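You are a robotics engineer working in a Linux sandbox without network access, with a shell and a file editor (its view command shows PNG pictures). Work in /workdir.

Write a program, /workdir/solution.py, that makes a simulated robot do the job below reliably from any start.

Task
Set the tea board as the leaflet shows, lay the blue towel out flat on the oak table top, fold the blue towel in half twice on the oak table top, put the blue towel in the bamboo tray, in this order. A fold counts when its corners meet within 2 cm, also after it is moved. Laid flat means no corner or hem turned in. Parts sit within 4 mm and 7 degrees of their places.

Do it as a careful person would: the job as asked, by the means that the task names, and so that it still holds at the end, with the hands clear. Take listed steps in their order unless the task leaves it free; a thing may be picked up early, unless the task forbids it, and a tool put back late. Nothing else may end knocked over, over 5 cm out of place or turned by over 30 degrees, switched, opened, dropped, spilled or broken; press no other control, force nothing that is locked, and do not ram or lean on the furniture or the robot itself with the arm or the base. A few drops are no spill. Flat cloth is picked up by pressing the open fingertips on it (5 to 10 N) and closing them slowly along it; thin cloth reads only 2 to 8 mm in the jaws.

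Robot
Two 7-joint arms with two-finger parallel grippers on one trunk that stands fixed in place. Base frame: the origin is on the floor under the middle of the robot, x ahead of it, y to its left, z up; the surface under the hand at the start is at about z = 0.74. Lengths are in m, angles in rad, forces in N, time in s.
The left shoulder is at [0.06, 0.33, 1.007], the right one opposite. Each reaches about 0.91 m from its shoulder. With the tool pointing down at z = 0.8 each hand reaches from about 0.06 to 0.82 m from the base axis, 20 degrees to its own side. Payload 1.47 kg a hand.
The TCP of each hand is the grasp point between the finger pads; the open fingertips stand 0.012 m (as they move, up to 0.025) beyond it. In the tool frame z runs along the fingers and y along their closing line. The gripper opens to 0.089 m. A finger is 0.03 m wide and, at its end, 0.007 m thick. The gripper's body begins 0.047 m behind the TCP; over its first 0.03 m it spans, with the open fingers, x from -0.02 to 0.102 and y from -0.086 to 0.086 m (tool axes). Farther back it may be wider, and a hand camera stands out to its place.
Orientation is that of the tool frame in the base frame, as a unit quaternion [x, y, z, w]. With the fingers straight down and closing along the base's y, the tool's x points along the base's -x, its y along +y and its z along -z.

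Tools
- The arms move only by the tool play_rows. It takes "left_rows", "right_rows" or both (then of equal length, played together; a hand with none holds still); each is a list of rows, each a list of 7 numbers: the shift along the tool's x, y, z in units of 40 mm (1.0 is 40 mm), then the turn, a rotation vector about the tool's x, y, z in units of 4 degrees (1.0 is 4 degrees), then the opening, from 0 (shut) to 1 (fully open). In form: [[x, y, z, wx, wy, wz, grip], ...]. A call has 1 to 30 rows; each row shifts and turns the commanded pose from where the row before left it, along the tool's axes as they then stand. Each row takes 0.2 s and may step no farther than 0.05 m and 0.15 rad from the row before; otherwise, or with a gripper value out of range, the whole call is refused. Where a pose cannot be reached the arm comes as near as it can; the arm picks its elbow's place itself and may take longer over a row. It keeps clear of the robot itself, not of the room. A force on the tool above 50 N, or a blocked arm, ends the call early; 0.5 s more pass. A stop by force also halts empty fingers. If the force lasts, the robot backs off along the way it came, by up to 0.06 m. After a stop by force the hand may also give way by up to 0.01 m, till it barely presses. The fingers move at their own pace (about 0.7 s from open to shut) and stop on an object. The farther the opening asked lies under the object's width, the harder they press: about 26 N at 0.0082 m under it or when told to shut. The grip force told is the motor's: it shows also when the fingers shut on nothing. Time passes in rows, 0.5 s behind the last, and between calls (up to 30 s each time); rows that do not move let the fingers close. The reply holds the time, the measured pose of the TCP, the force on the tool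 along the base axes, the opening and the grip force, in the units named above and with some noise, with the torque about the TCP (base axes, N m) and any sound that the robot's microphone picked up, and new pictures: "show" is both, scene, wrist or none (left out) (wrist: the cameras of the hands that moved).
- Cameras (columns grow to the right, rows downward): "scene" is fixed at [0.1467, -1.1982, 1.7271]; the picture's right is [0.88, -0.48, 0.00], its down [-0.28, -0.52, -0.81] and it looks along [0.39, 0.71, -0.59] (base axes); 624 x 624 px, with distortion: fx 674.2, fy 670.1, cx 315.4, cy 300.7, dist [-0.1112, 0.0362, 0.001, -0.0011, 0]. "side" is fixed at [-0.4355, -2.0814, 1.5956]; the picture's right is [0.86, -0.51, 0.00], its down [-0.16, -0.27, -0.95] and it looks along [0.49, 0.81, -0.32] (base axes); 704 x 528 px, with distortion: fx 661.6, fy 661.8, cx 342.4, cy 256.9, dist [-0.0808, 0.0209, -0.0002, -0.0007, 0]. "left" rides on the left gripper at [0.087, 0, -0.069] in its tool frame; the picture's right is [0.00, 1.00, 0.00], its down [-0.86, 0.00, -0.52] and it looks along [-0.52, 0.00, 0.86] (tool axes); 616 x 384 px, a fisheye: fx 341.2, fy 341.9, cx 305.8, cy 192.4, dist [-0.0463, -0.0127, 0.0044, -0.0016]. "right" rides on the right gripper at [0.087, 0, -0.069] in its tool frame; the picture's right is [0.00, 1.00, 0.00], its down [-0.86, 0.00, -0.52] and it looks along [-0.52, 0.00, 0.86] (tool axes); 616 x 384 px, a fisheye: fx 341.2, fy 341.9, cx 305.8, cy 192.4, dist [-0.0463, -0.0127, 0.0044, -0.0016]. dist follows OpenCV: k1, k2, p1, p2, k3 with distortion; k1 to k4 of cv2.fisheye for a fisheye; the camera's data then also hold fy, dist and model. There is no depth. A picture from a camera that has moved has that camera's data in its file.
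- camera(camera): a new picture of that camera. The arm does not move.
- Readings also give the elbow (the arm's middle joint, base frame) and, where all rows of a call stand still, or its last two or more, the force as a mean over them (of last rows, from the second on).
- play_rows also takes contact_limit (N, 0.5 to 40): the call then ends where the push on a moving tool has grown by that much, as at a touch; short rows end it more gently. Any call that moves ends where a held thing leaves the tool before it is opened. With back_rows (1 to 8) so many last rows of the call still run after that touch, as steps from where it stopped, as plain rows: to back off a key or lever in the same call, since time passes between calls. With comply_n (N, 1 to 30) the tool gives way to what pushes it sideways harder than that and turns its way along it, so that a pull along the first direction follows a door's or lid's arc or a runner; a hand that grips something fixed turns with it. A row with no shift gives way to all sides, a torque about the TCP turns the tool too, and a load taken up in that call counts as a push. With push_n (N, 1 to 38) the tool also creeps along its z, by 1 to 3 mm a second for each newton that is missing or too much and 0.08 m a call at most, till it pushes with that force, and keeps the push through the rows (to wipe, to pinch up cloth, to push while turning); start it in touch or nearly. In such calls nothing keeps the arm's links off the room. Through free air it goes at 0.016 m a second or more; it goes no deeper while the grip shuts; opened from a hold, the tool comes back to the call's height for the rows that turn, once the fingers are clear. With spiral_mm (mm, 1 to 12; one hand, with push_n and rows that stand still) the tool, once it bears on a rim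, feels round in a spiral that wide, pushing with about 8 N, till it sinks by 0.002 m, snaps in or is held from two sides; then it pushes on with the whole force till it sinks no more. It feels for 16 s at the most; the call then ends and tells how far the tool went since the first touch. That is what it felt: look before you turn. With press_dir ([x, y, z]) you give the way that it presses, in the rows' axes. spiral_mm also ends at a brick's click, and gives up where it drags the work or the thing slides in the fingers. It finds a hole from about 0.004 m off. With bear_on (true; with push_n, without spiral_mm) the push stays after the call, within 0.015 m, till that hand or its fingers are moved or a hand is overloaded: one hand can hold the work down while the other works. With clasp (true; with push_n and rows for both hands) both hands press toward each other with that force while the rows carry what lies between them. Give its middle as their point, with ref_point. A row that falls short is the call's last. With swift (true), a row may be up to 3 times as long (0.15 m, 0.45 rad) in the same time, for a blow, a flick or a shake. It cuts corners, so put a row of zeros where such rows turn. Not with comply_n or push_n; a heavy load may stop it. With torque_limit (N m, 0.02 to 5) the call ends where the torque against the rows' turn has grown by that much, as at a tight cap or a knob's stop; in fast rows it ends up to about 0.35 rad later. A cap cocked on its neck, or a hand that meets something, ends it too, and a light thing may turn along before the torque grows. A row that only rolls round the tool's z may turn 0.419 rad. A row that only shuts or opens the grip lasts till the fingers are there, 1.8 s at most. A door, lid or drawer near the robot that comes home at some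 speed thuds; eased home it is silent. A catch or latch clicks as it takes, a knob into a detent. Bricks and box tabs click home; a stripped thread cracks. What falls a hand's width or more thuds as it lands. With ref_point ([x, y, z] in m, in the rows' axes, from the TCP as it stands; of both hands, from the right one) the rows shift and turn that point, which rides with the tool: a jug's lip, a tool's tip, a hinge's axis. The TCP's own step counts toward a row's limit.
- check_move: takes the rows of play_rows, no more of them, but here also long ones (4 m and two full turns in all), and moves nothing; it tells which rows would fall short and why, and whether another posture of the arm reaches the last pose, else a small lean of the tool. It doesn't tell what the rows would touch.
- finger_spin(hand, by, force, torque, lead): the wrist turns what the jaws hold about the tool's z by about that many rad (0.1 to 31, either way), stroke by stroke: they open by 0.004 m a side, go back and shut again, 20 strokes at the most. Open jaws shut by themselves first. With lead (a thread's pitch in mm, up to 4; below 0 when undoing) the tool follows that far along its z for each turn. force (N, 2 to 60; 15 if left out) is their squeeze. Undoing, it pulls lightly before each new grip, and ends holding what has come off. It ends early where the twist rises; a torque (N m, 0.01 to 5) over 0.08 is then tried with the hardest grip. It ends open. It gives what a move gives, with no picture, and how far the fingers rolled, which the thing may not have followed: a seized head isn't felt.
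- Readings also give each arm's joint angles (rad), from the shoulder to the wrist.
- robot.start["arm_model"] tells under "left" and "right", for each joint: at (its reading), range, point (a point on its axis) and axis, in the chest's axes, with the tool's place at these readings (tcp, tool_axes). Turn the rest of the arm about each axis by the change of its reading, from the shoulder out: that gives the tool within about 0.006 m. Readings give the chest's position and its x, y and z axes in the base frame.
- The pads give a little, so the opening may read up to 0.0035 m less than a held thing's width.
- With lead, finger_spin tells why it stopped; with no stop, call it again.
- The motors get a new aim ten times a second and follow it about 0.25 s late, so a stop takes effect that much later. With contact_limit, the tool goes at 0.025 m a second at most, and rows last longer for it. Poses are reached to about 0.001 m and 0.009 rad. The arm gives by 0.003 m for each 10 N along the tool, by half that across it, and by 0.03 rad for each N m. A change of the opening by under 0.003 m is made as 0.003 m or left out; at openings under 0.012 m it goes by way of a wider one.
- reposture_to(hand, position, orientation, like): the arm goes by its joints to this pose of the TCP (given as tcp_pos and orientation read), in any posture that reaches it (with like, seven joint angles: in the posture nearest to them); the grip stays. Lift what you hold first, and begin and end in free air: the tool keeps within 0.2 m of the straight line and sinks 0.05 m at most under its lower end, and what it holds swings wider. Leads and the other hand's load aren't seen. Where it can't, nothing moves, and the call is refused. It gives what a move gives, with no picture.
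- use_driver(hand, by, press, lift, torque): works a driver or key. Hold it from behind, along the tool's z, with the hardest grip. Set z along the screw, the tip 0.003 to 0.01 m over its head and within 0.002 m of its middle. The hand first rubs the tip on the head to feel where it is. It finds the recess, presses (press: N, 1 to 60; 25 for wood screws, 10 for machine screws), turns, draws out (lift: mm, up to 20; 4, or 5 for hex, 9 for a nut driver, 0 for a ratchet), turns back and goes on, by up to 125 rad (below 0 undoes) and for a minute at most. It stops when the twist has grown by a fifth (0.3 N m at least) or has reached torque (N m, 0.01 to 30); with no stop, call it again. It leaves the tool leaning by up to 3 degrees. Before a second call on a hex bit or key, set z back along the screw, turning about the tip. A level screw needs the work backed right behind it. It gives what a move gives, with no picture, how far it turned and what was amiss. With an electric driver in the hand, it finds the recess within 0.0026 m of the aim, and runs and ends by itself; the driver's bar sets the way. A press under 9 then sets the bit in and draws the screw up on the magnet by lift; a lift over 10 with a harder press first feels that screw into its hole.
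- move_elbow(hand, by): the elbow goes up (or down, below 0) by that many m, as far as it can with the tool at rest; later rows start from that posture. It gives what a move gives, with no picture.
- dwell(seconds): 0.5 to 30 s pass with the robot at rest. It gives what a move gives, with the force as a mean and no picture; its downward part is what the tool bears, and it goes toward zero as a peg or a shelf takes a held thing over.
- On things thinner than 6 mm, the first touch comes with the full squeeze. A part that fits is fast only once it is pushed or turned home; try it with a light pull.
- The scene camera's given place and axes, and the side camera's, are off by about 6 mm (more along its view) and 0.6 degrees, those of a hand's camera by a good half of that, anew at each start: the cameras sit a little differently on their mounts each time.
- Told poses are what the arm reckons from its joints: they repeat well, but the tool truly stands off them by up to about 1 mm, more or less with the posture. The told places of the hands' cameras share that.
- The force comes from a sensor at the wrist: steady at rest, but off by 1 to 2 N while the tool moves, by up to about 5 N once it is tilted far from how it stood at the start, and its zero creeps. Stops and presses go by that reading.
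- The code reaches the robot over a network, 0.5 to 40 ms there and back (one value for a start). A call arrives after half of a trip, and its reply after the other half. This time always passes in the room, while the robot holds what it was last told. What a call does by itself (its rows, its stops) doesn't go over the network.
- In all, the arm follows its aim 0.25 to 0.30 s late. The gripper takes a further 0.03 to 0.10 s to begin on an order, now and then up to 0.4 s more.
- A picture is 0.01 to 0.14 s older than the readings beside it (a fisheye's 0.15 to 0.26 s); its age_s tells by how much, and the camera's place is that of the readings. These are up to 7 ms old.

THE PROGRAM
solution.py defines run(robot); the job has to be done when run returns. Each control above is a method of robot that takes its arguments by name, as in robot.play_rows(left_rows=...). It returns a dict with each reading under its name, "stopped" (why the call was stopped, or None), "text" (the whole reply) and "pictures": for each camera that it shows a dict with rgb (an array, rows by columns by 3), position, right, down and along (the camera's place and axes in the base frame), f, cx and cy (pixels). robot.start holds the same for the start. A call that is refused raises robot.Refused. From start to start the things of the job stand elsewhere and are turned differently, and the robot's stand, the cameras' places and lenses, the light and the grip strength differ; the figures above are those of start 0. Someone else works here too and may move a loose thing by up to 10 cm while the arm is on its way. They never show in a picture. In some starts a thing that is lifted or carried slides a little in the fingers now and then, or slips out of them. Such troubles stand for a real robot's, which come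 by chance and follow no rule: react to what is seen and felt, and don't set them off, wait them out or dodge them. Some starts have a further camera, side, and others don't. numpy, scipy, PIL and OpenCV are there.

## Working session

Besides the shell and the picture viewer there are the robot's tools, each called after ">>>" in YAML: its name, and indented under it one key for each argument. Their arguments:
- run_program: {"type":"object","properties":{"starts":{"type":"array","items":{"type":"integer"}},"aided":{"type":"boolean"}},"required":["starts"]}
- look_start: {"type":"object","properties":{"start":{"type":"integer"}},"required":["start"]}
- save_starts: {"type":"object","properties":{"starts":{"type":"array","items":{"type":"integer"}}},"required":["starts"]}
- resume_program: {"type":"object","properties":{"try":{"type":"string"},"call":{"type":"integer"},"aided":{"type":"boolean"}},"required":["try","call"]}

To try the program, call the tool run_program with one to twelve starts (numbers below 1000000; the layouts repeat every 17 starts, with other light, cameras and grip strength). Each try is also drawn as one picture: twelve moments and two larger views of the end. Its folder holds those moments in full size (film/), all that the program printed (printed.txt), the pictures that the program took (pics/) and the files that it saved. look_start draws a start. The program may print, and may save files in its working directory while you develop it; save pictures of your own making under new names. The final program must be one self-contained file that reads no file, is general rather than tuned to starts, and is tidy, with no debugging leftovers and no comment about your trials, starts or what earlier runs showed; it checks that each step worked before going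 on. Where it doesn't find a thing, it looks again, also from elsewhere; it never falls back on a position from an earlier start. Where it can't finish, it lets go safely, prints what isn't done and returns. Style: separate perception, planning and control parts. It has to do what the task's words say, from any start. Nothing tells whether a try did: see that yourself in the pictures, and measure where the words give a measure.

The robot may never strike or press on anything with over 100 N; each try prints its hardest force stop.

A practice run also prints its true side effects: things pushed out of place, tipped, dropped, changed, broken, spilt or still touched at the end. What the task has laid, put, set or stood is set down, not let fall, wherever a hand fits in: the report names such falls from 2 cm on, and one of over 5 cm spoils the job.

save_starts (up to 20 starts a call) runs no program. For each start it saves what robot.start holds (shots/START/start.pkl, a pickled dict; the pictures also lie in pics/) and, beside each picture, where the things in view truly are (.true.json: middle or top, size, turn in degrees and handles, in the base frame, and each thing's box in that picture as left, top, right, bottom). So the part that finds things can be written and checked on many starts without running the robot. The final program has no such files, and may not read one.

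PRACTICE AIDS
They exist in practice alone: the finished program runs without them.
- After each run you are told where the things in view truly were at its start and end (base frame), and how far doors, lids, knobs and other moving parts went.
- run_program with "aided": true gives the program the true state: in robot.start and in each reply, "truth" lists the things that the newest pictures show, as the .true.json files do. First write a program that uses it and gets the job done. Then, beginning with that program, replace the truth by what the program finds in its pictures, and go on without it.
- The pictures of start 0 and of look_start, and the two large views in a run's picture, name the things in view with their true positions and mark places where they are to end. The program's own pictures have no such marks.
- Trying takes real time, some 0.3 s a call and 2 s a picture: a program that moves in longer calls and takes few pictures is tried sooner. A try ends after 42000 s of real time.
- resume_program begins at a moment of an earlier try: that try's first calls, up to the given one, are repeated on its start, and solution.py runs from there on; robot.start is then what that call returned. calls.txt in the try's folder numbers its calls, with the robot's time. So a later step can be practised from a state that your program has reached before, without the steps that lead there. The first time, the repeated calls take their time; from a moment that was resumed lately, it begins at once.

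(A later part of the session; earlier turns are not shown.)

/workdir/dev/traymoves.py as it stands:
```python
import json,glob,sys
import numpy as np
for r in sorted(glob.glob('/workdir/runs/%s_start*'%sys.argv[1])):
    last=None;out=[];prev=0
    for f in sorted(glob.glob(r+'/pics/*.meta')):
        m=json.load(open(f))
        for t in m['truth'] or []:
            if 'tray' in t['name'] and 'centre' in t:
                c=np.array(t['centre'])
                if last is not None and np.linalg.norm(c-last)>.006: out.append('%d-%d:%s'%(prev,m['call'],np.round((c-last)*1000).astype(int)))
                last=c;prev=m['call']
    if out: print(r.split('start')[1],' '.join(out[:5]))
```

>>> run_program:
  starts: [1530,1532,1535,1548,1551,1555,1567,1571,1574,1587,1592,1594]
  aided: true

```text
start 1530: the program ran to its end; ended at 532 s after 294 calls; force stops 0; side effects: none; picture: runs/033_start1530/film.png
truly, at the start (base frame, m): tea board middle [0.66, -0.407, 0.748], turned -89.0 degrees; clay teapot middle [0.502, -0.495, 0.772], turned 179.0 degrees; tea infuser middle [0.403, -0.421, 0.759], turned -100.0 degrees; teapot lid middle [0.495, -0.362, 0.756], turned -91.0 degrees; tea cup middle [0.496, -0.182, 0.76], turned 107.0 degrees; tea cup middle [0.408, -0.296, 0.76], turned 3.0 degrees; tea cup middle [0.609, -0.19, 0.76], turned 135.0 degrees; tea cup middle [0.499, -0.28, 0.76], turned -60.0 degrees; blue towel middle [0.584, -0.027, 0.759], its own corners [[0.627, 0.016, 0.748], [0.61, -0.097, 0.741], [0.575, -0.031, 0.787], [0.605, 0.104, 0.741]], 29% lying open; oak table top top [0.665, -0.09, 0.74], turned -90.0 degrees; cloth tray top [0.48, 0.26, 0.745], turned -90.0 degrees; bamboo tray middle [0.48, 0.26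, 0.751], turned -90.0 degrees
truly, at the end (base frame, m): tea board middle [0.66, -0.407, 0.748], turned -89.0 degrees; clay teapot middle [0.659, -0.339, 0.784], turned -88.0 degrees; tea infuser middle [0.659, -0.34, 0.799], turned -96.0 degrees; teapot lid middle [0.659, -0.34, 0.827], turned -92.0 degrees; tea cup middle [0.625, -0.431, 0.772], turned 107.0 degrees; tea cup middle [0.625, -0.496, 0.772], turned 4.0 degrees; tea cup middle [0.697, -0.429, 0.772], turned 135.0 degrees; tea cup middle [0.699, -0.495, 0.772], turned -60.0 degrees; blue towel middle [0.446, -0.094, 0.744], its own corners [[0.619, -0.221, 0.743], [0.358, -0.171, 0.762], [0.37, 0.082, 0.757], [0.335, -0.167, 0.753]], 51% lying open; oak table top top [0.665, -0.09, 0.74], turned -90.0 degrees; cloth tray top [0.48, 0.26, 0.745], turned -90.0 degrees; bamboo tray middle [0.48, 0.26, 0.751], turned -90.0 degrees

start 1532: the program ran to its end; ended at 664 s after 346 calls; force stops 0; side effects: none; picture: runs/033_start1532/film.png
truly, at the start (base frame, m): tea board middle [0.482, -0.299, 0.748], turned -89.0 degrees; clay teapot middle [0.297, -0.469, 0.772], turned -54.0 degrees; tea infuser middle [0.273, -0.253, 0.759], turned -122.0 degrees; teapot lid middle [0.305, -0.344, 0.756], turned -88.0 degrees; tea cup middle [0.198, -0.107, 0.76], turned -62.0 degrees; tea cup middle [0.443, -0.119, 0.76], turned 63.0 degrees; tea cup middle [0.278, -0.062, 0.76], turned 103.0 degrees; tea cup middle [0.342, -0.154, 0.76], turned -90.0 degrees; blue towel middle [0.38, 0.051, 0.759], its own corners [[0.415, 0.106, 0.749], [0.419, -0.016, 0.741], [0.364, -0.002, 0.757], [0.368, 0.187, 0.741]], 29% lying open; oak table top top [0.515, -0.04, 0.74], turned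 -90.0 degrees; cloth tray top [0.33, 0.31, 0.745], turned -90.0 degrees; bamboo tray middle [0.33, 0.31, 0.751], turned -90.0 degrees; tea set leaflet middle [0.707, -0.315, 0.873], turned -94.0 degrees
truly, at the end (base frame, m): tea board middle [0.482, -0.299, 0.748], turned -89.0 degrees; clay teapot middle [0.481, -0.23, 0.784], turned -89.0 degrees; tea infuser middle [0.482, -0.229, 0.799], turned -125.0 degrees; teapot lid middle [0.482, -0.229, 0.827], turned -93.0 degrees; tea cup middle [0.446, -0.322, 0.772], turned -92.0 degrees; tea cup middle [0.52, -0.387, 0.772], turned 62.0 degrees; tea cup middle [0.447, -0.388, 0.772], turned 103.0 degrees; tea cup middle [0.518, -0.319, 0.772], turned -90.0 degrees; blue towel middle [0.29, -0.068, 0.748], its own corners [[0.369, 0.118, 0.741], [0.288, -0.095, 0.741], [0.254, -0.274, 0.741], [0.326, -0.036, 0.755]], 52% lying open; oak table top top [0.515, -0.04, 0.74], turned -90.0 degrees; cloth tray top [0.33, 0.31, 0.745], turned -90.0 degrees; bamboo tray middle [0.33, 0.31, 0.751], turned -90.0 degrees; tea set leaflet middle [0.707, -0.315, 0.873], turned -94.0 degrees

start 1535: the program ran to its end; ended at 524 s after 281 calls; force stops 0; side effects: none; picture: runs/033_start1535/film.png
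truly, at the start (base frame, m): tea board middle [0.508, -0.208, 0.748], turned -89.0 degrees; clay teapot middle [0.331, -0.415, 0.772], turned -112.0 degrees; tea infuser middle [0.248, -0.252, 0.759], turned -52.0 degrees; teapot lid middle [0.305, -0.147, 0.756], turned 81.0 degrees; tea cup middle [0.213, -0.045, 0.76], turned 28.0 degrees; tea cup middle [0.328, -0.036, 0.76], turned -83.0 degrees; tea cup middle [0.35, -0.261, 0.76], turned -89.0 degrees; tea cup middle [0.427, -0.02, 0.76], turned -134.0 degrees; blue towel middle [0.429, 0.145, 0.757], its own corners [[0.466, 0.195, 0.745], [0.459, 0.071, 0.741], [0.282, 0.133, 0.741], [0.445, 0.274, 0.741]], 34% lying open; oak table top top [0.515, 0.06, 0.74], turned -90.0 degrees; cloth tray top [0.33, 0.41, 0.745], turned -90.0 degrees; bamboo tray middle [0.33, 0.41, 0.751], turned -90.0 degrees; tea set leaflet middle [0.714, -0.14, 0.873], turned -89.0 degrees
truly, at the end (base frame, m): tea board middle [0.507, -0.209, 0.748], turned -89.0 degrees; clay teapot middle [0.506, -0.141, 0.784], turned -90.0 degrees; tea infuser middle [0.508, -0.141, 0.799], turned -54.0 degrees; teapot lid middle [0.508, -0.141, 0.827], turned 81.0 degrees; tea cup middle [0.472, -0.232, 0.772], turned -2.0 degrees; tea cup middle [0.471, -0.297, 0.772], turned -83.0 degrees; tea cup middle [0.544, -0.297, 0.772], turned -85.0 degrees; tea cup middle [0.544, -0.232, 0.772], turned -135.0 degrees; blue towel middle [0.468, 0.114, 0.742], its own corners [[0.627, 0.24, 0.741], [0.597, -0.041, 0.741], [0.305, -0.016, 0.741], [0.344, 0.273, 0.741]], 95% lying open; oak table top top [0.515, 0.06, 0.74], turned -90.0 degrees; cloth tray top [0.33, 0.41, 0.745], turned -90.0 degrees; tea set leaflet middle [0.714, -0.14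, 0.873], turned -89.0 degrees; bamboo tray middle [0.33, 0.41, 0.751], turned -90.0 degrees

start 1548: the program ran to its end; ended at 486 s after 256 calls; force stops 0; side effects: none; picture: runs/033_start1548/film.png
truly, at the start (base frame, m): tea board middle [0.586, -0.259, 0.748], turned -88.0 degrees; clay teapot middle [0.46, -0.466, 0.772], turned 97.0 degrees; tea infuser middle [0.346, -0.331, 0.759], turned -95.0 degrees; teapot lid middle [0.444, -0.339, 0.756], turned -156.0 degrees; tea cup middle [0.362, -0.011, 0.76], turned 138.0 degrees; tea cup middle [0.393, -0.112, 0.76], turned -116.0 degrees; tea cup middle [0.362, -0.211, 0.76], turned 48.0 degrees; tea cup middle [0.447, -0.191, 0.76], turned -73.0 degrees; blue towel middle [0.537, 0.049, 0.759], its own corners [[0.562, 0.103, 0.744], [0.569, -0.014, 0.741], [0.537, 0.038, 0.794], [0.508, 0.179, 0.741]], 26% lying open; oak table top top [0.615, -0.04, 0.74], turned -90.0 degrees; cloth tray top [0.43, 0.31, 0.745], turned -90.0 degrees; bamboo tray middle [0.43, 0.31, 0.751], turned -90.0 degrees; tea set leaflet middle [0.819, -0.229, 0.873], turned -91.0 degrees
truly, at the end (base frame, m): tea board middle [0.586, -0.259, 0.748], turned -89.0 degrees; clay teapot middle [0.584, -0.191, 0.784], turned -88.0 degrees; tea infuser middle [0.585, -0.192, 0.799], turned -95.0 degrees; teapot lid middle [0.585, -0.192, 0.827], turned -156.0 degrees; tea cup middle [0.55, -0.283, 0.772], turned 118.0 degrees; tea cup middle [0.551, -0.349, 0.772], turned -115.0 degrees; tea cup middle [0.624, -0.28, 0.772], turned 48.0 degrees; tea cup middle [0.624, -0.346, 0.772], turned -73.0 degrees; blue towel middle [0.432, 0.31, 0.749], its own corners [[0.367, 0.236, 0.752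], [0.367, 0.235, 0.755], [0.368, 0.238, 0.755], [0.366, 0.244, 0.747]], 26% lying open; oak table top top [0.615, -0.04, 0.74], turned -90.0 degrees; cloth tray top [0.43, 0.313, 0.745], turned -90.0 degrees; bamboo tray middle [0.43, 0.313, 0.751], turned -90.0 degrees

start 1551: the program ran to its end; ended at 598 s after 314 calls; force stops 0; side effects: none; picture: runs/033_start1551/film.png
truly, at the start (base frame, m): tea board middle [0.55, -0.218, 0.748], turned -85.0 degrees; clay teapot middle [0.38, -0.404, 0.772], turned -16.0 degrees; tea infuser middle [0.306, -0.269, 0.759], turned -91.0 degrees; teapot lid middle [0.391, -0.273, 0.756], turned -101.0 degrees; tea cup middle [0.283, -0.054, 0.76], turned -82.0 degrees; tea cup middle [0.386, -0.04, 0.76], turned 117.0 degrees; tea cup middle [0.307, -0.181, 0.76], turned -143.0 degrees; tea cup middle [0.391, -0.184, 0.76], turned -125.0 degrees; blue towel middle [0.441, 0.11, 0.759], its own corners [[0.48, 0.161, 0.741], [0.463, 0.041, 0.741], [0.437, 0.128, 0.787], [0.421, 0.226, 0.741]], 26% lying open; oak table top top [0.565, 0.01, 0.74], turned -90.0 degrees; cloth tray top [0.38, 0.36, 0.745], turned -90.0 degrees; tea set leaflet middle [0.776, -0.229, 0.873], turned -88.0 degrees; bamboo tray middle [0.38, 0.36, 0.751], turned -90.0 degrees
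truly, at the end (base frame, m): tea board middle [0.55, -0.218, 0.748], turned -85.0 degrees; clay teapot middle [0.543, -0.15, 0.784], turned -84.0 degrees; tea infuser middle [0.544, -0.151, 0.799], turned -93.0 degrees; teapot lid middle [0.543, -0.151, 0.827], turned -101.0 degrees; tea cup middle [0.516, -0.244, 0.772], turned -92.0 degrees; tea cup middle [0.588, -0.236, 0.772], turned 116.0 degrees; tea cup middle [0.522, -0.309, 0.772], turned -144.0 degrees; tea cup middle [0.595, -0.302, 0.772], turned -125.0 degrees; blue towel middle [0.401, 0.077, 0.742], its own corners [[0.552, -0.065, 0.746], [0.259, -0.067, 0.741], [0.258, 0.219, 0.741], [0.528, 0.214, 0.741]], 96% lying open; oak table top top [0.565, 0.01, 0.74], turned -90.0 degrees; cloth tray top [0.38, 0.36, 0.745], turned -90.0 degrees; bamboo tray middle [0.38, 0.36, 0.751], turned -90.0 degrees

start 1555: the program ran to its end; ended at 532 s after 287 calls; force stops 0; side effects: none; picture: runs/033_start1555/film.png
truly, at the start (base frame, m): tea board middle [0.548, -0.4, 0.748], turned 90.0 degrees; clay teapot middle [0.337, -0.476, 0.772], turned -87.0 degrees; tea infuser middle [0.294, -0.276, 0.759], turned -92.0 degrees; teapot lid middle [0.437, -0.595, 0.756], turned 72.0 degrees; tea cup middle [0.452, -0.138, 0.76], turned -83.0 degrees; tea cup middle [0.377, -0.126, 0.76], turned -66.0 degrees; tea cup middle [0.299, -0.184, 0.76], turned 99.0 degrees; tea cup middle [0.402, -0.312, 0.76], turned 42.0 degrees; blue towel middle [0.433, 0.002, 0.76], its own corners [[0.466, 0.054, 0.746], [0.467, -0.063, 0.741], [0.454, -0.002, 0.799], [0.426, 0.123, 0.742]], 24% lying open; oak table top top [0.565, -0.09, 0.74], turned -90.0 degrees; cloth tray top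 [0.38, 0.26, 0.745], turned -90.0 degrees; tea set leaflet middle [0.748, -0.289, 0.873], turned -91.0 degrees; bamboo tray middle [0.38, 0.26, 0.751], turned -90.0 degrees
truly, at the end (base frame, m): tea board middle [0.548, -0.4, 0.748], turned 90.0 degrees; clay teapot middle [0.547, -0.468, 0.784], turned 89.0 degrees; tea infuser middle [0.547, -0.468, 0.799], turned -96.0 degrees; teapot lid middle [0.547, -0.468, 0.827], turned 71.0 degrees; tea cup middle [0.583, -0.311, 0.772], turned -63.0 degrees; tea cup middle [0.512, -0.378, 0.772], turned -58.0 degrees; tea cup middle [0.511, -0.312, 0.772], turned 99.0 degrees; tea cup middle [0.583, -0.377, 0.772], turned 43.0 degrees; blue towel middle [0.31, -0.046, 0.75], its own corners [[0.403, -0.014, 0.741], [0.268, -0.169, 0.746], [0.277, -0.195, 0.741], [0.268, 0.046, 0.748]], 36% lying open; oak table top top [0.565, -0.09, 0.74], turned -90.0 degrees; cloth tray top [0.38, 0.26, 0.745], turned -90.0 degrees; bamboo tray middle [0.38, 0.26, 0.751], turned -90.0 degrees

start 1567: the program ran to its end; ended at 496 s after 272 calls; force stops 0; side effects: none; picture: runs/033_start1567/film.png
truly, at the start (base frame, m): tea board middle [0.496, -0.085, 0.748], turned -96.0 degrees; clay teapot middle [0.285, -0.304, 0.772], turned 166.0 degrees; tea infuser middle [0.239, -0.102, 0.759], turned -87.0 degrees; teapot lid middle [0.353, -0.17, 0.756], turned -90.0 degrees; tea cup middle [0.267, 0.137, 0.76], turned 170.0 degrees; tea cup middle [0.346, 0.078, 0.76], turned -9.0 degrees; tea cup middle [0.355, -0.008, 0.76], turned -114.0 degrees; tea cup middle [0.318, -0.087, 0.76], turned 75.0 degrees; blue towel middle [0.343, 0.173, 0.758], its own corners [[0.382, 0.219,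 0.743], [0.368, 0.099, 0.741], [0.351, 0.193, 0.782], [0.334, 0.307, 0.741]], 24% lying open; oak table top top [0.515, 0.11, 0.74], turned -90.0 degrees; cloth tray top [0.33, 0.46, 0.745], turned -90.0 degrees; bamboo tray middle [0.33, 0.46, 0.751], turned -90.0 degrees; tea set leaflet middle [0.703, -0.134, 0.873], turned -90.0 degrees
truly, at the end (base frame, m): tea board middle [0.496, -0.085, 0.748], turned -96.0 degrees; clay teapot middle [0.504, -0.017, 0.784], turned -96.0 degrees; tea infuser middle [0.505, -0.018, 0.799], turned -83.0 degrees; teapot lid middle [0.505, -0.018, 0.827], turned -90.0 degrees; tea cup middle [0.452, -0.169, 0.772], turned -170.0 degrees; tea cup middle [0.459, -0.103, 0.772], turned 83.0 degrees; tea cup middle [0.529, -0.11, 0.772], turned -114.0 degrees; tea cup middle [0.524, -0.176, 0.772], turned 75.0 degrees; blue towel middle [0.457, 0.209, 0.742], its own corners [[0.6, 0.061, 0.744], [0.308, 0.066, 0.741], [0.315, 0.355, 0.747], [0.6, 0.347, 0.741]], 96% lying open; oak table top top [0.515, 0.11, 0.74], turned -90.0 degrees; cloth tray top [0.33, 0.46, 0.745], turned -90.0 degrees; tea set leaflet middle [0.703, -0.134, 0.873], turned -90.0 degrees; bamboo tray middle [0.33, 0.46, 0.751], turned -90.0 degrees

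start 1571: the program ran to its end; ended at 457 s after 249 calls; force stops 0; side effects: none; picture: runs/033_start1571/film.png
truly, at the start (base frame, m): tea board middle [0.548, -0.185, 0.748], turned 84.0 degrees; clay teapot middle [0.433, -0.428, 0.772], turned -95.0 degrees; tea infuser middle [0.282, -0.295, 0.759], turned -90.0 degrees; teapot lid middle [0.404, -0.273, 0.756], turned -83.0 degrees; tea cup middle [0.297, -0.121, 0.76], turned 78.0 degrees; tea cup middle [0.393, -0.166, 0.76], turned -152.0 degrees; tea cup middle [0.397, -0.062, 0.76], turned 172.0 degrees; tea cup middle [0.299, -0.034, 0.76], turned -117.0 degrees; blue towel middle [0.482, 0.111, 0.76], its own corners [[0.505, 0.163, 0.748], [0.51, 0.045, 0.741], [0.487, 0.119, 0.788], [0.483, 0.235, 0.741]], 24% lying open; oak table top top [0.565, 0.01, 0.74], turned -90.0 degrees; cloth tray top [0.38, 0.36, 0.745], turned -90.0 degrees; tea set leaflet middle [0.766, -0.234, 0.873], turned -90.0 degrees; bamboo tray middle [0.38, 0.36, 0.751], turned -90.0 degrees
truly, at the end (base frame, m): tea board middle [0.548, -0.185, 0.748], turned 84.0 degrees; clay teapot middle [0.54, -0.253, 0.784], turned 85.0 degrees; tea infuser middle [0.538, -0.254, 0.799], turned -95.0 degrees; teapot lid middle [0.538, -0.254, 0.827], turned -82.0 degrees; tea cup middle [0.521, -0.093, 0.772], turned 80.0 degrees; tea cup middle [0.585, -0.166, 0.772], turned -152.0 degrees; tea cup middle [0.593, -0.101, 0.772], turned 171.0 degrees; tea cup middle [0.514, -0.16, 0.772], turned -117.0 degrees; blue towel middle [0.381, 0.363, 0.749], its own corners [[0.327, 0.283, 0.765], [0.32, 0.29, 0.746], [0.327, 0.279, 0.746], [0.329, 0.28, 0.748]], 26% lying open; oak table top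 top [0.565, 0.01, 0.74], turned -90.0 degrees; cloth tray top [0.38, 0.36, 0.745], turned -90.0 degrees; bamboo tray middle [0.38, 0.36, 0.751], turned -90.0 degrees

start 1574: the program ran to its end; ended at 511 s after 274 calls; force stops 0; side effects: none; picture: runs/033_start1574/film.png
truly, at the start (base frame, m): tea board middle [0.555, -0.304, 0.748], turned -86.0 degrees; clay teapot middle [0.37, -0.434, 0.772], turned 88.0 degrees; tea infuser middle [0.328, -0.306, 0.759], turned -113.0 degrees; teapot lid middle [0.319, 0.04, 0.756], turned 77.0 degrees; tea cup middle [0.302, -0.123, 0.76], turned -64.0 degrees; tea cup middle [0.528, -0.071, 0.76], turned 135.0 degrees; tea cup middle [0.282, -0.202, 0.76], turned -83.0 degrees; tea cup middle [0.388, -0.216, 0.76], turned -105.0 degrees; blue towel middle [0.456, 0.087, 0.758], its own corners [[0.495, 0.136, 0.748], [0.493, 0.02, 0.741], [0.335, 0.015, 0.751], [0.443, 0.21, 0.741]], 34% lying open; oak table top top [0.565, 0.01, 0.74], turned -90.0 degrees; cloth tray top [0.38, 0.36, 0.745], turned -90.0 degrees; bamboo tray middle [0.38, 0.36, 0.751], turned -90.0 degrees; tea set leaflet middle [0.765, -0.234, 0.873], turned -92.0 degrees
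truly, at the end (base frame, m): tea board middle [0.554, -0.304, 0.748], turned -87.0 degrees; clay teapot middle [0.55, -0.235, 0.784], turned -88.0 degrees; tea infuser middle [0.552, -0.235, 0.799], turned -116.0 degrees; teapot lid middle [0.552, -0.234, 0.827], turned 76.0 degrees; tea cup middle [0.52, -0.328, 0.772], turned -74.0 degrees; tea cup middle [0.591, -0.323, 0.772], turned 136.0 degrees; tea cup middle [0.524, -0.394, 0.772], turned -83.0 degrees; tea cup middle [0.596, -0.388, 0.772], turned -106.0 degrees; blue towel middle [0.53, 0.066, 0.743], its own corners [[0.392, 0.221, 0.746], [0.685, 0.195, 0.746], [0.668, -0.087, 0.741], [0.387, -0.067, 0.741]], 95% lying open; oak table top top [0.565, 0.01, 0.74], turned -90.0 degrees; cloth tray top [0.38, 0.36, 0.745], turned -90.0 degrees; tea set leaflet middle [0.765, -0.234, 0.873], turned -92.0 degrees; bamboo tray middle [0.38, 0.36, 0.751], turned -90.0 degrees

start 1587: the program ran to its end; ended at 548 s after 286 calls; force stops 0; side effects: none; picture: runs/033_start1587/film.png
truly, at the start (base frame, m): tea board middle [0.535, -0.269, 0.748], turned 91.0 degrees; clay teapot middle [0.315, -0.418, 0.772], turned -168.0 degrees; tea infuser middle [0.376, -0.283, 0.759], turned 47.0 degrees; teapot lid middle [0.391, -0.182, 0.756], turned -98.0 degrees; tea cup middle [0.277, -0.049, 0.76], turned -72.0 degrees; tea cup middle [0.38, -0.037, 0.76], turned -3.0 degrees; tea cup middle [0.302, -0.176, 0.76], turned 57.0 degrees; tea cup middle [0.517, -0.053, 0.76], turned 80.0 degrees; blue towel middle [0.374, 0.089, 0.758], its own corners [[0.405, 0.137, 0.741], [0.406, 0.011, 0.741], [0.419, 0.077, 0.781], [0.359, 0.21, 0.741]], 24% lying open; oak table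 top top [0.565, 0.01, 0.74], turned -90.0 degrees; cloth tray top [0.38, 0.36, 0.745], turned -90.0 degrees; tea set leaflet middle [0.766, -0.218, 0.873], turned -88.0 degrees; bamboo tray middle [0.38, 0.36, 0.751], turned -90.0 degrees
truly, at the end (base frame, m): tea board middle [0.535, -0.269, 0.748], turned 91.0 degrees; clay teapot middle [0.536, -0.338, 0.784], turned 93.0 degrees; tea infuser middle [0.536, -0.337, 0.799], turned 47.0 degrees; teapot lid middle [0.536, -0.337, 0.827], turned -98.0 degrees; tea cup middle [0.497, -0.182, 0.772], turned -72.0 degrees; tea cup middle [0.569, -0.18, 0.772], turned -3.0 degrees; tea cup middle [0.499, -0.248, 0.772], turned 57.0 degrees; tea cup middle [0.57, -0.246, 0.772], turned 80.0 degrees; blue towel middle [0.366, 0.37, 0.75], its own corners [[0.312, 0.283, 0.746], [0.32, 0.282, 0.757], [0.323, 0.285, 0.756], [0.302, 0.298, 0.746]], 27% lying open; oak table top top [0.565, 0.01, 0.74], turned -90.0 degrees; cloth tray top [0.38, 0.363, 0.745], turned -90.0 degrees; bamboo tray middle [0.38, 0.363, 0.751], turned -90.0 degrees

start 1592: the program ran to its end; ended at 674 s after 364 calls; force stops 0; side effects: none; picture: runs/033_start1592/film.png
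truly, at the start (base frame, m): tea board middle [0.5, -0.287, 0.748], turned 97.0 degrees; clay teapot middle [0.281, -0.516, 0.772], turned 70.0 degrees; tea infuser middle [0.239, -0.334, 0.759], turned 85.0 degrees; teapot lid middle [0.354, -0.351, 0.756], turned -90.0 degrees; tea cup middle [0.261, -0.15, 0.76], turned 12.0 degrees; tea cup middle [0.337, -0.133, 0.76], turned -168.0 degrees; tea cup middle [0.262, -0.248, 0.76], turned -119.0 degrees; tea cup middle [0.34, -0.213, 0.76], turned -102.0 degrees; blue towel middle [0.436, 0.038, 0.759], its own corners [[0.464, 0.083, 0.744], [0.454, -0.038, 0.741], [0.412, 0.01, 0.745], [0.437, 0.153, 0.741]], 26% lying open; oak table top top [0.515, -0.04, 0.74], turned -90.0 degrees; cloth tray top [0.33, 0.31, 0.745], turned -90.0 degrees; tea set leaflet middle [0.715, -0.278, 0.873], turned -90.0 degrees; bamboo tray middle [0.33, 0.31, 0.751], turned -90.0 degrees
truly, at the end (base frame, m): tea board middle [0.5, -0.287, 0.748], turned 97.0 degrees; clay teapot middle [0.509, -0.355, 0.784], turned 97.0 degrees; tea infuser middle [0.508, -0.354, 0.799], turned 86.0 degrees; teapot lid middle [0.508, -0.354, 0.827], turned -91.0 degrees; tea cup middle [0.453, -0.203, 0.772], turned 12.0 degrees; tea cup middle [0.524, -0.195, 0.772], turned -167.0 degrees; tea cup middle [0.461, -0.269, 0.772], turned -119.0 degrees; tea cup middle [0.532, -0.26, 0.772], turned -103.0 degrees; blue towel middle [0.306, -0.08, 0.746], its own corners [[0.408, 0.104, 0.741], [0.39, -0.098, 0.743], [0.268, -0.281, 0.741], [0.307, -0.097, 0.741]], 45% lying open; oak table top top [0.515, -0.04, 0.74], turned -90.0 degrees; cloth tray top [0.33, 0.31, 0.745], turned -90.0 degrees; bamboo tray middle [0.33, 0.31, 0.751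], turned -90.0 degrees; tea set leaflet middle [0.715, -0.278, 0.873], turned -90.0 degrees

start 1594: the program ran to its end; ended at 510 s after 289 calls; force stops 0; side effects: none; picture: runs/033_start1594/film.png
truly, at the start (base frame, m): tea board middle [0.636, -0.327, 0.748], turned -90.0 degrees; clay teapot middle [0.44, -0.492, 0.772], turned 136.0 degrees; tea infuser middle [0.401, -0.34, 0.759], turned -84.0 degrees; teapot lid middle [0.501, -0.28, 0.756], turned -84.0 degrees; tea cup middle [0.411, -0.169, 0.76], turned 63.0 degrees; tea cup middle [0.561, -0.086, 0.76], turned 121.0 degrees; tea cup middle [0.364, -0.246, 0.76], turned -100.0 degrees; tea cup middle [0.489, -0.197, 0.76], turned -83.0 degrees; blue towel middle [0.542, 0.053, 0.757], its own corners [[0.578, 0.115, 0.745], [0.584, -0.014, 0.741], [0.414, -0.001, 0.741], [0.52, 0.179, 0.741]], 31% lying open; oak table top top [0.665, -0.04, 0.74], turned -90.0 degrees; cloth tray top [0.48, 0.31, 0.745], turned -90.0 degrees; bamboo tray middle [0.48, 0.31, 0.751], turned -90.0 degrees
truly, at the end (base frame, m): tea board middle [0.635, -0.329, 0.748], turned -90.0 degrees; clay teapot middle [0.636, -0.262, 0.784], turned -93.0 degrees; tea infuser middle [0.637, -0.262, 0.799], turned -88.0 degrees; teapot lid middle [0.637, -0.262, 0.827], turned -85.0 degrees; tea cup middle [0.599, -0.417, 0.772], turned 63.0 degrees; tea cup middle [0.671, -0.417, 0.772], turned 121.0 degrees; tea cup middle [0.6, -0.352, 0.772], turned -100.0 degrees; tea cup middle [0.672, -0.352, 0.772], turned -83.0 degrees; blue towel middle [0.602, 0.004, 0.743], its own corners [[0.723, 0.151, 0.741], [0.718, -0.136, 0.743], [0.456, -0.142, 0.741], [0.464, 0.135, 0.741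]], 94% lying open; oak table top top [0.665, -0.04, 0.74], turned -90.0 degrees; cloth tray top [0.48, 0.31, 0.745], turned -90.0 degrees; bamboo tray middle [0.48, 0.31, 0.751], turned -90.0 degrees; tea set leaflet middle [0.833, -0.277, 0.873], turned -92.0 degrees
```

```bash
cd /workdir; python3 dev/sum.py 033 | cut -c1-330; python3 dev/f2.py 033 | cut -c1-250; python3 dev/gather.py 033 | cut -c1-250; python3 dev/traymoves.py 033 | tail
```

```text
== 1530 [133 a.29] 2 [152 a.71] 2 [172 a.99 F g5 r4] 2 [191 a.50] 
   <FOLD1 True 7.3> 1 [218 a.38] 
   <FOLD2 False 240.4> 1 [259 a.30] 2 [277 a.49] 2
== 1532 [130 a.28] 2 [144 a.43] 2 [165 a.97 O g17 r13] h [172 a.98 O g14 r12] h [179 a1.00 O g9 r11] s [186 a1.00 O g5 r11] 2 [204 a.99 O g11 r9] s [211 a.99 O g5 r8] 2 [230 a.93 g51 r36] 2 [248 a.93 g51 r36] 2 [267 a.97 O g21 r14] h [276 a.99 O g20 r14] s [283 a.99 F g6 r4] 2 [302 a.51] 
   <FOLD1 True 26.1> 1 [328 a.26] 
   <FOLD2 False 27.2> 1
== 1535 [127 a.33] 2 [145 a.87 g38 r28] 2 [164 a.98 O g8 r7] h [172 a.99 O g10 r10] s [179 a.98 F g7 r6] 2 [198 a.51] 
   <FOLD1 True 7.6> 1 [224 a.28] 
   <FOLD2 False 23.4> 1 [245 a.46] 2 [265 a.53] 2
== 1548 [116 a.26] 2 [134 a.85] 2 [154 a.95 O g10 r8] h [162 a.97 O g11 r10] s [169 a.99 O g9 r7] s [176 a.99 F g6 r7] 2 [195 a.51] 
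   <FOLD1 True 3.2> 1 [218 a.26] 
   <FOLD2 True 15.3> [251 a.26] 
   <STOWED True 12.1>
== 1551 [136 a.26] 2 [154 a.59] 2 [172 a.97 O g14 r11] h [179 a.97 O g18 r16] s [186 a.95 g28 r20] 2 [204 a.99 O g14 r10] h [211 a1.00 O g15 r10] s [219 a1.01 O g11 r7] 2 [238 a.99 O g12 r8] h [245 a.99 O g12 r9] h [252 a1.01 O g11 r7] s [259 a1.01 O g11 r7] 2 [277 a.97 O g12 r11] h [284 a.98 O g12 r9] h [291 a1.01 O g12 r9] s [
== 1555 [127 a.22] 2 [145 a.32] 2 [163 a.63] 2 [181 a.98 O g11 r10] h [189 a.99 O g11 r8] s [196 a1.00 F g6 r6] 2 [215 a.51] 
   <FOLD1 True 18.7> 1 [238 a.27] 
   <FOLD2 False 31.6> 1 [270 a.29] 2
== 1567 [121 a.24] 2 [140 a.32] 2 LAYFAIL [163 a.68] 2 [181 a.80] 2 [227 a.81] 2 [256 a.79] 2
== 1571 [126 a.22] moved [131 a.22] 2x 1 [149 a.41] 2 [167 a.97 O g9 r7] h [174 a.99 O g10 r7] s [181 a1.00 F g6 r4] 2 [200 a.51] 
   <FOLD1 True 15.1> 1 [227 a.26] 
   <FOLD2 True 26.0> [245 a.26] 
   <STOWED True 21.4>
== 1574 [125 a.32] 2 [144 a.98 O g5 r5] h [151 a1.00 F g4 r7] 2 [170 a.51] 
   <FOLD1 True 8.1> 1 [196 a.28] 
   <FOLD2 True 25.6> [214 a.27] 
   <STOWED False 21.9> 1 [239 a.41] 2 [258 a.76] 2
== 1587 [124 a.23] 2 [144 a.57] 2 [162 a.68] 2 HANGFAIL [175 a.45] 2 [193 a.86 g46 r35] 2 [211 a.94 g13 r10] 2 [229 a.99 F g7 r6] 2 [248 a.51] 
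   <FOLD1 True 14.4> 1 [264 a.27] 
   <FOLD2 True 39.2> [282 a.26] 
   <STOWED True 26.6>
== 1592 [123 a.25] 2 [141 a.81] 2 [159 a.94 O g13 r13] h [167 a.96 O g12 r13] s [174 a.97 O g10 r12] s [181 a.99 O g10 r7] 2 [199 a.97 O g4 r10] h [207 a.97 O g5 r9] h [214 a.98 O g8 r13] s [221 a.99 O g12 r10] h [231 a.98 O g11 r9] s [238 a.96 g11 r11] 2 [256 a1.00 g5 r4] 2 [274 a.99 O g9 r6] h [281 a1.00 F g7 r5] 2 [300 a.52] 
   <FOLD1 True 14.6> 1 [316 a.27] 
   <FOLD2 True 32.0> [345 a.27] 
   <STOWED False 19.8> 1
== 1594 [130 a.30] 2 [148 a.79] 2 [166 a1.00 F g6 r5] 2 [186 a.52] 
   <FOLD1 True 9.4> 1 [202 a.27] 
   <FOLD2 False 30.4> 1 [241 a.34] 2 [259 a.76] 2 [277 a.97 O g11 r8] s [284 a.98 O g10 r7] h
033 1530 8.7/10.3/10.3 2301 ( -1  -1) (  4   6) hung (-62 -10 42) ( 64 104  0) ( 48  10  2) (-48 -32 25) end (-75  14  2) ( 75   4  1) (132 -108  9) (-79  -4  2) 240.4
033 1532 4.8/5.2/5.2 1032 (-10  -8) (-15 -17) hung ( -8   2 12) (  0   5  0) (  8  -2 21) (  0 -29 15) end (-12   6  7) (  0 -12  1) ( 14   4  4) (  0  -4 15) 27.2
033 1535 6.3/5.0/5.0 3012 ( -1  -3) ( -3   0) hung ( 22  16  2) ( -6  12  0) (  0 -12  3) (  0 -24 15) end ( 18  10  1) (  0  -4  1) (  0  -4  3) ( -2   4 10) 23.4
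033 1548 6.3/3.9  3012 ( -1  -2) ( -1   3) hung ( 19  18  2) (  5  18  0) ( -5 -20  7) ( -6 -18 10) end (  1  10  1) (  0   0  5) (  0  -4  9) (  0   0 10) 15.3
033 1555 6.4/2.8  3012 ( -3  -3) (-14 -12) hung ( -3  28  9) ( -5   6  1) (  5  -6  0) (  3 -16 13) end ( 14  20  1) ( -4  -6  1) (  4  -8  1) ( -8   6  6) 31.6
033 1571 5.7/6.7/6.7 1230 ( -2  -1) ( -2   0) hung ( -4  12  7) ( -1   8  0) (  1  -8  7) ( 14 -44 11) end (-11  12  1) ( -1  -2  1) (  1   0  3) (  2   0 20) 26.0
033 1574 3.6/4.0/4.0 3012 ( -1  -5) ( -4  -7) hung ( 18   1  5) ( -2   8  1) (  2  -1  0) (-12  -9 11) end ( 10  20  1) (  0  -2  1) (  0  -2  3) ( -8   2  4) 25.6
033 1587 6.8      3012 ( -1 -13) ( -6  -2) hung (-16   7 26) ( -9  12  8) (  9  -7  0) ( 13 -16  9) end (-20  21  4) ( -6  -1  1) (  6  -3 14) ( 14   1 11) 39.2
033 1592 7.9      3012 (  8  -7) ( -3  -2) hung ( 19  16 10) (  2  10  0) ( -2 -10  3) ( -2 -12  8) end (  8  22  1) (  2  -6  2) ( -2  -2 13) (-16   2  8) 32.0
033 1594 4.4      3012 ( -2  -9) ( -4   0) hung (  0   8 13) (  4   4  0) (  0 -18  3) (-12  -4 11) end ( -9  20  3) ( 10  -2  1) (  9  -4  8) (-18   2  1) 30.4Traceback (most recent call last):
  File "/workdir/dev/gather.py", line 25, in <module>
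    D=tr[c][1]-C1
      ~~^^^
KeyError: 207
```

```bash
cd /workdir; cat dev/f2.py; cat dev/tags.py; grep -h "SNAP" runs/033_start1574/log.txt | cut -c1-80
```

```text
"""fold 2 in the hand's frame: f2.py RUN..; corners ordered OB IB IT OT (outer/inner, bottom/top); u behind the tips, v toward the open side"""
import glob,re,sys
import numpy as np
def C_of(l): return np.array(eval(l[l.rindex('[['):l.rindex(']]')+2]))*1000-[0,0,740]
for run in sys.argv[1:]:
  for r in sorted(glob.glob(f'/workdir/runs/{run}_start*'),key=lambda r:int(r.split('start')[1])):
    L=open(r+'/log.txt').read().split('\n'); S=None
    for l in L:
        if l.startswith('SPREAD'): S={'way1':None}
        if S is None: continue
        if l.startswith('FOLD1'): S['C1']=C_of(l); S['m1']=l.split()[2]; S['op']=[]
        elif 'C1' not in S:
            if l.startswith('    hang'): S['H1']=C_of(l)
        elif l.startswith(('    pinch','    shift_grip')): S['op'].append('%.1f'%(1000*float(re.search(r': ([\d.]+)',l).group(1))))
        elif l.startswith('    hang'): S['H']=C_of(l)
        elif l.startswith('    lay_down'): S['L']=C_of(l)
        elif l.startswith('FOLD2') and 'L' in S:
            F=C_of(l); H=S['H']; C1=S['C1']
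            # top layer of fold 1 is higher; bottom half of fold 2 hangs toward the wall (+y)
            pairs=[(0,1),(2,3)] if np.linalg.norm(C1[0]-C1[1])<100 else [(1,2),(3,0)]
            pairs=[sorted(p,key=lambda i:-S['H1'][i,0]) for p in pairs]   # lower layer first (hung toward +x)
            pairs.sort(key=lambda p:-H[p,1].mean())
            o=[pairs[0][1],pairs[0][0],pairs[1][0],pairs[1][1]]
            f=lambda C,ref:' '.join('(%3d %3d %2d)'%(round(C[i,0]-ref[0]),round(C[i,1]-ref[1]),round(C[i,2]-ref[2])) for i in o)
            d1=' '.join('(%3d %3d)'%tuple(np.round(C1[p[1],:2]-C1[p[0],:2])) for p in pairs)
            print(run,'%4s'%r.split('start')[1],'%-8s'%'/'.join(S['op']),''.join(map(str,o)),d1,'hung',f(H,[*np.median(H,0)[:2],H[:,2].min()]),'end',f(F,[*np.median(F,0)[:2],0]),l.split()[2]); S=None
        elif l.startswith('LAY'): S=None
"""tags.py RUN tag,tag,.. start[:round] ... : montage of SNAP pictures; env CROP=x0,y0,x1,y1 W H"""
import sys, os, cv2, numpy as np
sys.path.insert(0, '/workdir/dev'); from mont import mont
tags = sys.argv[2].split(','); ims = []
crop = [int(v) for v in os.environ.get('CROP', '0,0,616,384').split(',')]
for a in sys.argv[3:]:
    s, rnd = (a + ':0').split(':')[:2]; r = f'/workdir/runs/{sys.argv[1]}_start{s}'
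    part = open(r + '/log.txt').read().split('VARIANT')[int(rnd) + 1]; used = {}
    for t in tags:
        F = [l.split()[2] for l in part.split('\n') if l.startswith('   SNAP ' + t + ' ')]; k = used.get(t, 0); used[t] = k + 1
        im = cv2.imread(r + '/' + F[k])[crop[1]:crop[3], crop[0]:crop[2]].copy() if k < len(F) else np.zeros((crop[3] - crop[1], crop[2] - crop[0], 3), np.uint8)
        g = float(os.environ.get('GAMMA', 0.75)); im = (255 * (im / 255.) ** g).astype(np.uint8)
        cv2.putText(im, a + ' ' + t, (3, 13), 0, .45, (0, 255, 255), 1); ims.append(im)
mont(ims, '/tmp/a.png', int(os.environ.get('COLS', len(tags))), int(os.environ.get('W', 462)), int(os.environ.get('H', 288)))
   SNAP 1pinched pics/189_right.png 0.0023 open 0.88 top 0.761  d01 293 d12 257 
   SNAP 1pinched pics/190_left.png 0.0023 open 0.88 top 0.761  d01 293 d12 257 d
   SNAP 1hung pics/192_right.png 0.0023 open 0.07 top 0.899  d01 287 d12 12 d23 
   SNAP 1hung pics/193_left.png 0.0023 open 0.08 top 0.899  d01 287 d12 12 d23 2
   SNAP 1laid pics/196_right.png 0.0023 open 0.50 top 0.766  d01 292 d12 9 d23 2
   SNAP 1laid pics/197_left.png 0.0023 open 0.50 top 0.766  d01 292 d12 9 d23 29
   SNAP 2pinched pics/209_left.png 0.0036 open 0.46 top 0.763  d01 282 d12 6 d23
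   SNAP 2shifted pics/214_left.png 0.04 open 0.48 top 0.758  d01 293 d12 6 d23 2
   SNAP 2pinched pics/219_left.png 0.004 open 0.43 top 0.774  d01 265 d12 4 d23 
   SNAP 2taken pics/220_left.png 0.004 open 0.43 top 0.774  d01 265 d12 4 d23 26
   SNAP 2hung pics/223_left.png 0.004 open 0.09 top 0.923  d01 8 d12 18 d23 31 d
   SNAP 2laid pics/225_left.png 0.004 open 0.25 top 0.771  d01 2 d12 7 d23 26 d3
   SNAP 2corner pics/233_right.png 0.0888 open 0.25 top 0.783  d01 2 d12 9 d23 2
   SNAP 2near pics/235_right.png
   SNAP 3corner pics/253_right.png 0.0888 open 0.26 top 0.770  d01 4 d12 9 d23 2
   SNAP 3near pics/255_right.png
```

```bash
cd /workdir; COLS=3 W=616 H=384 python3 dev/tags.py 033 2corner,2near,2laid 1574 1592 1594 1555
```

```text
(no output)
```

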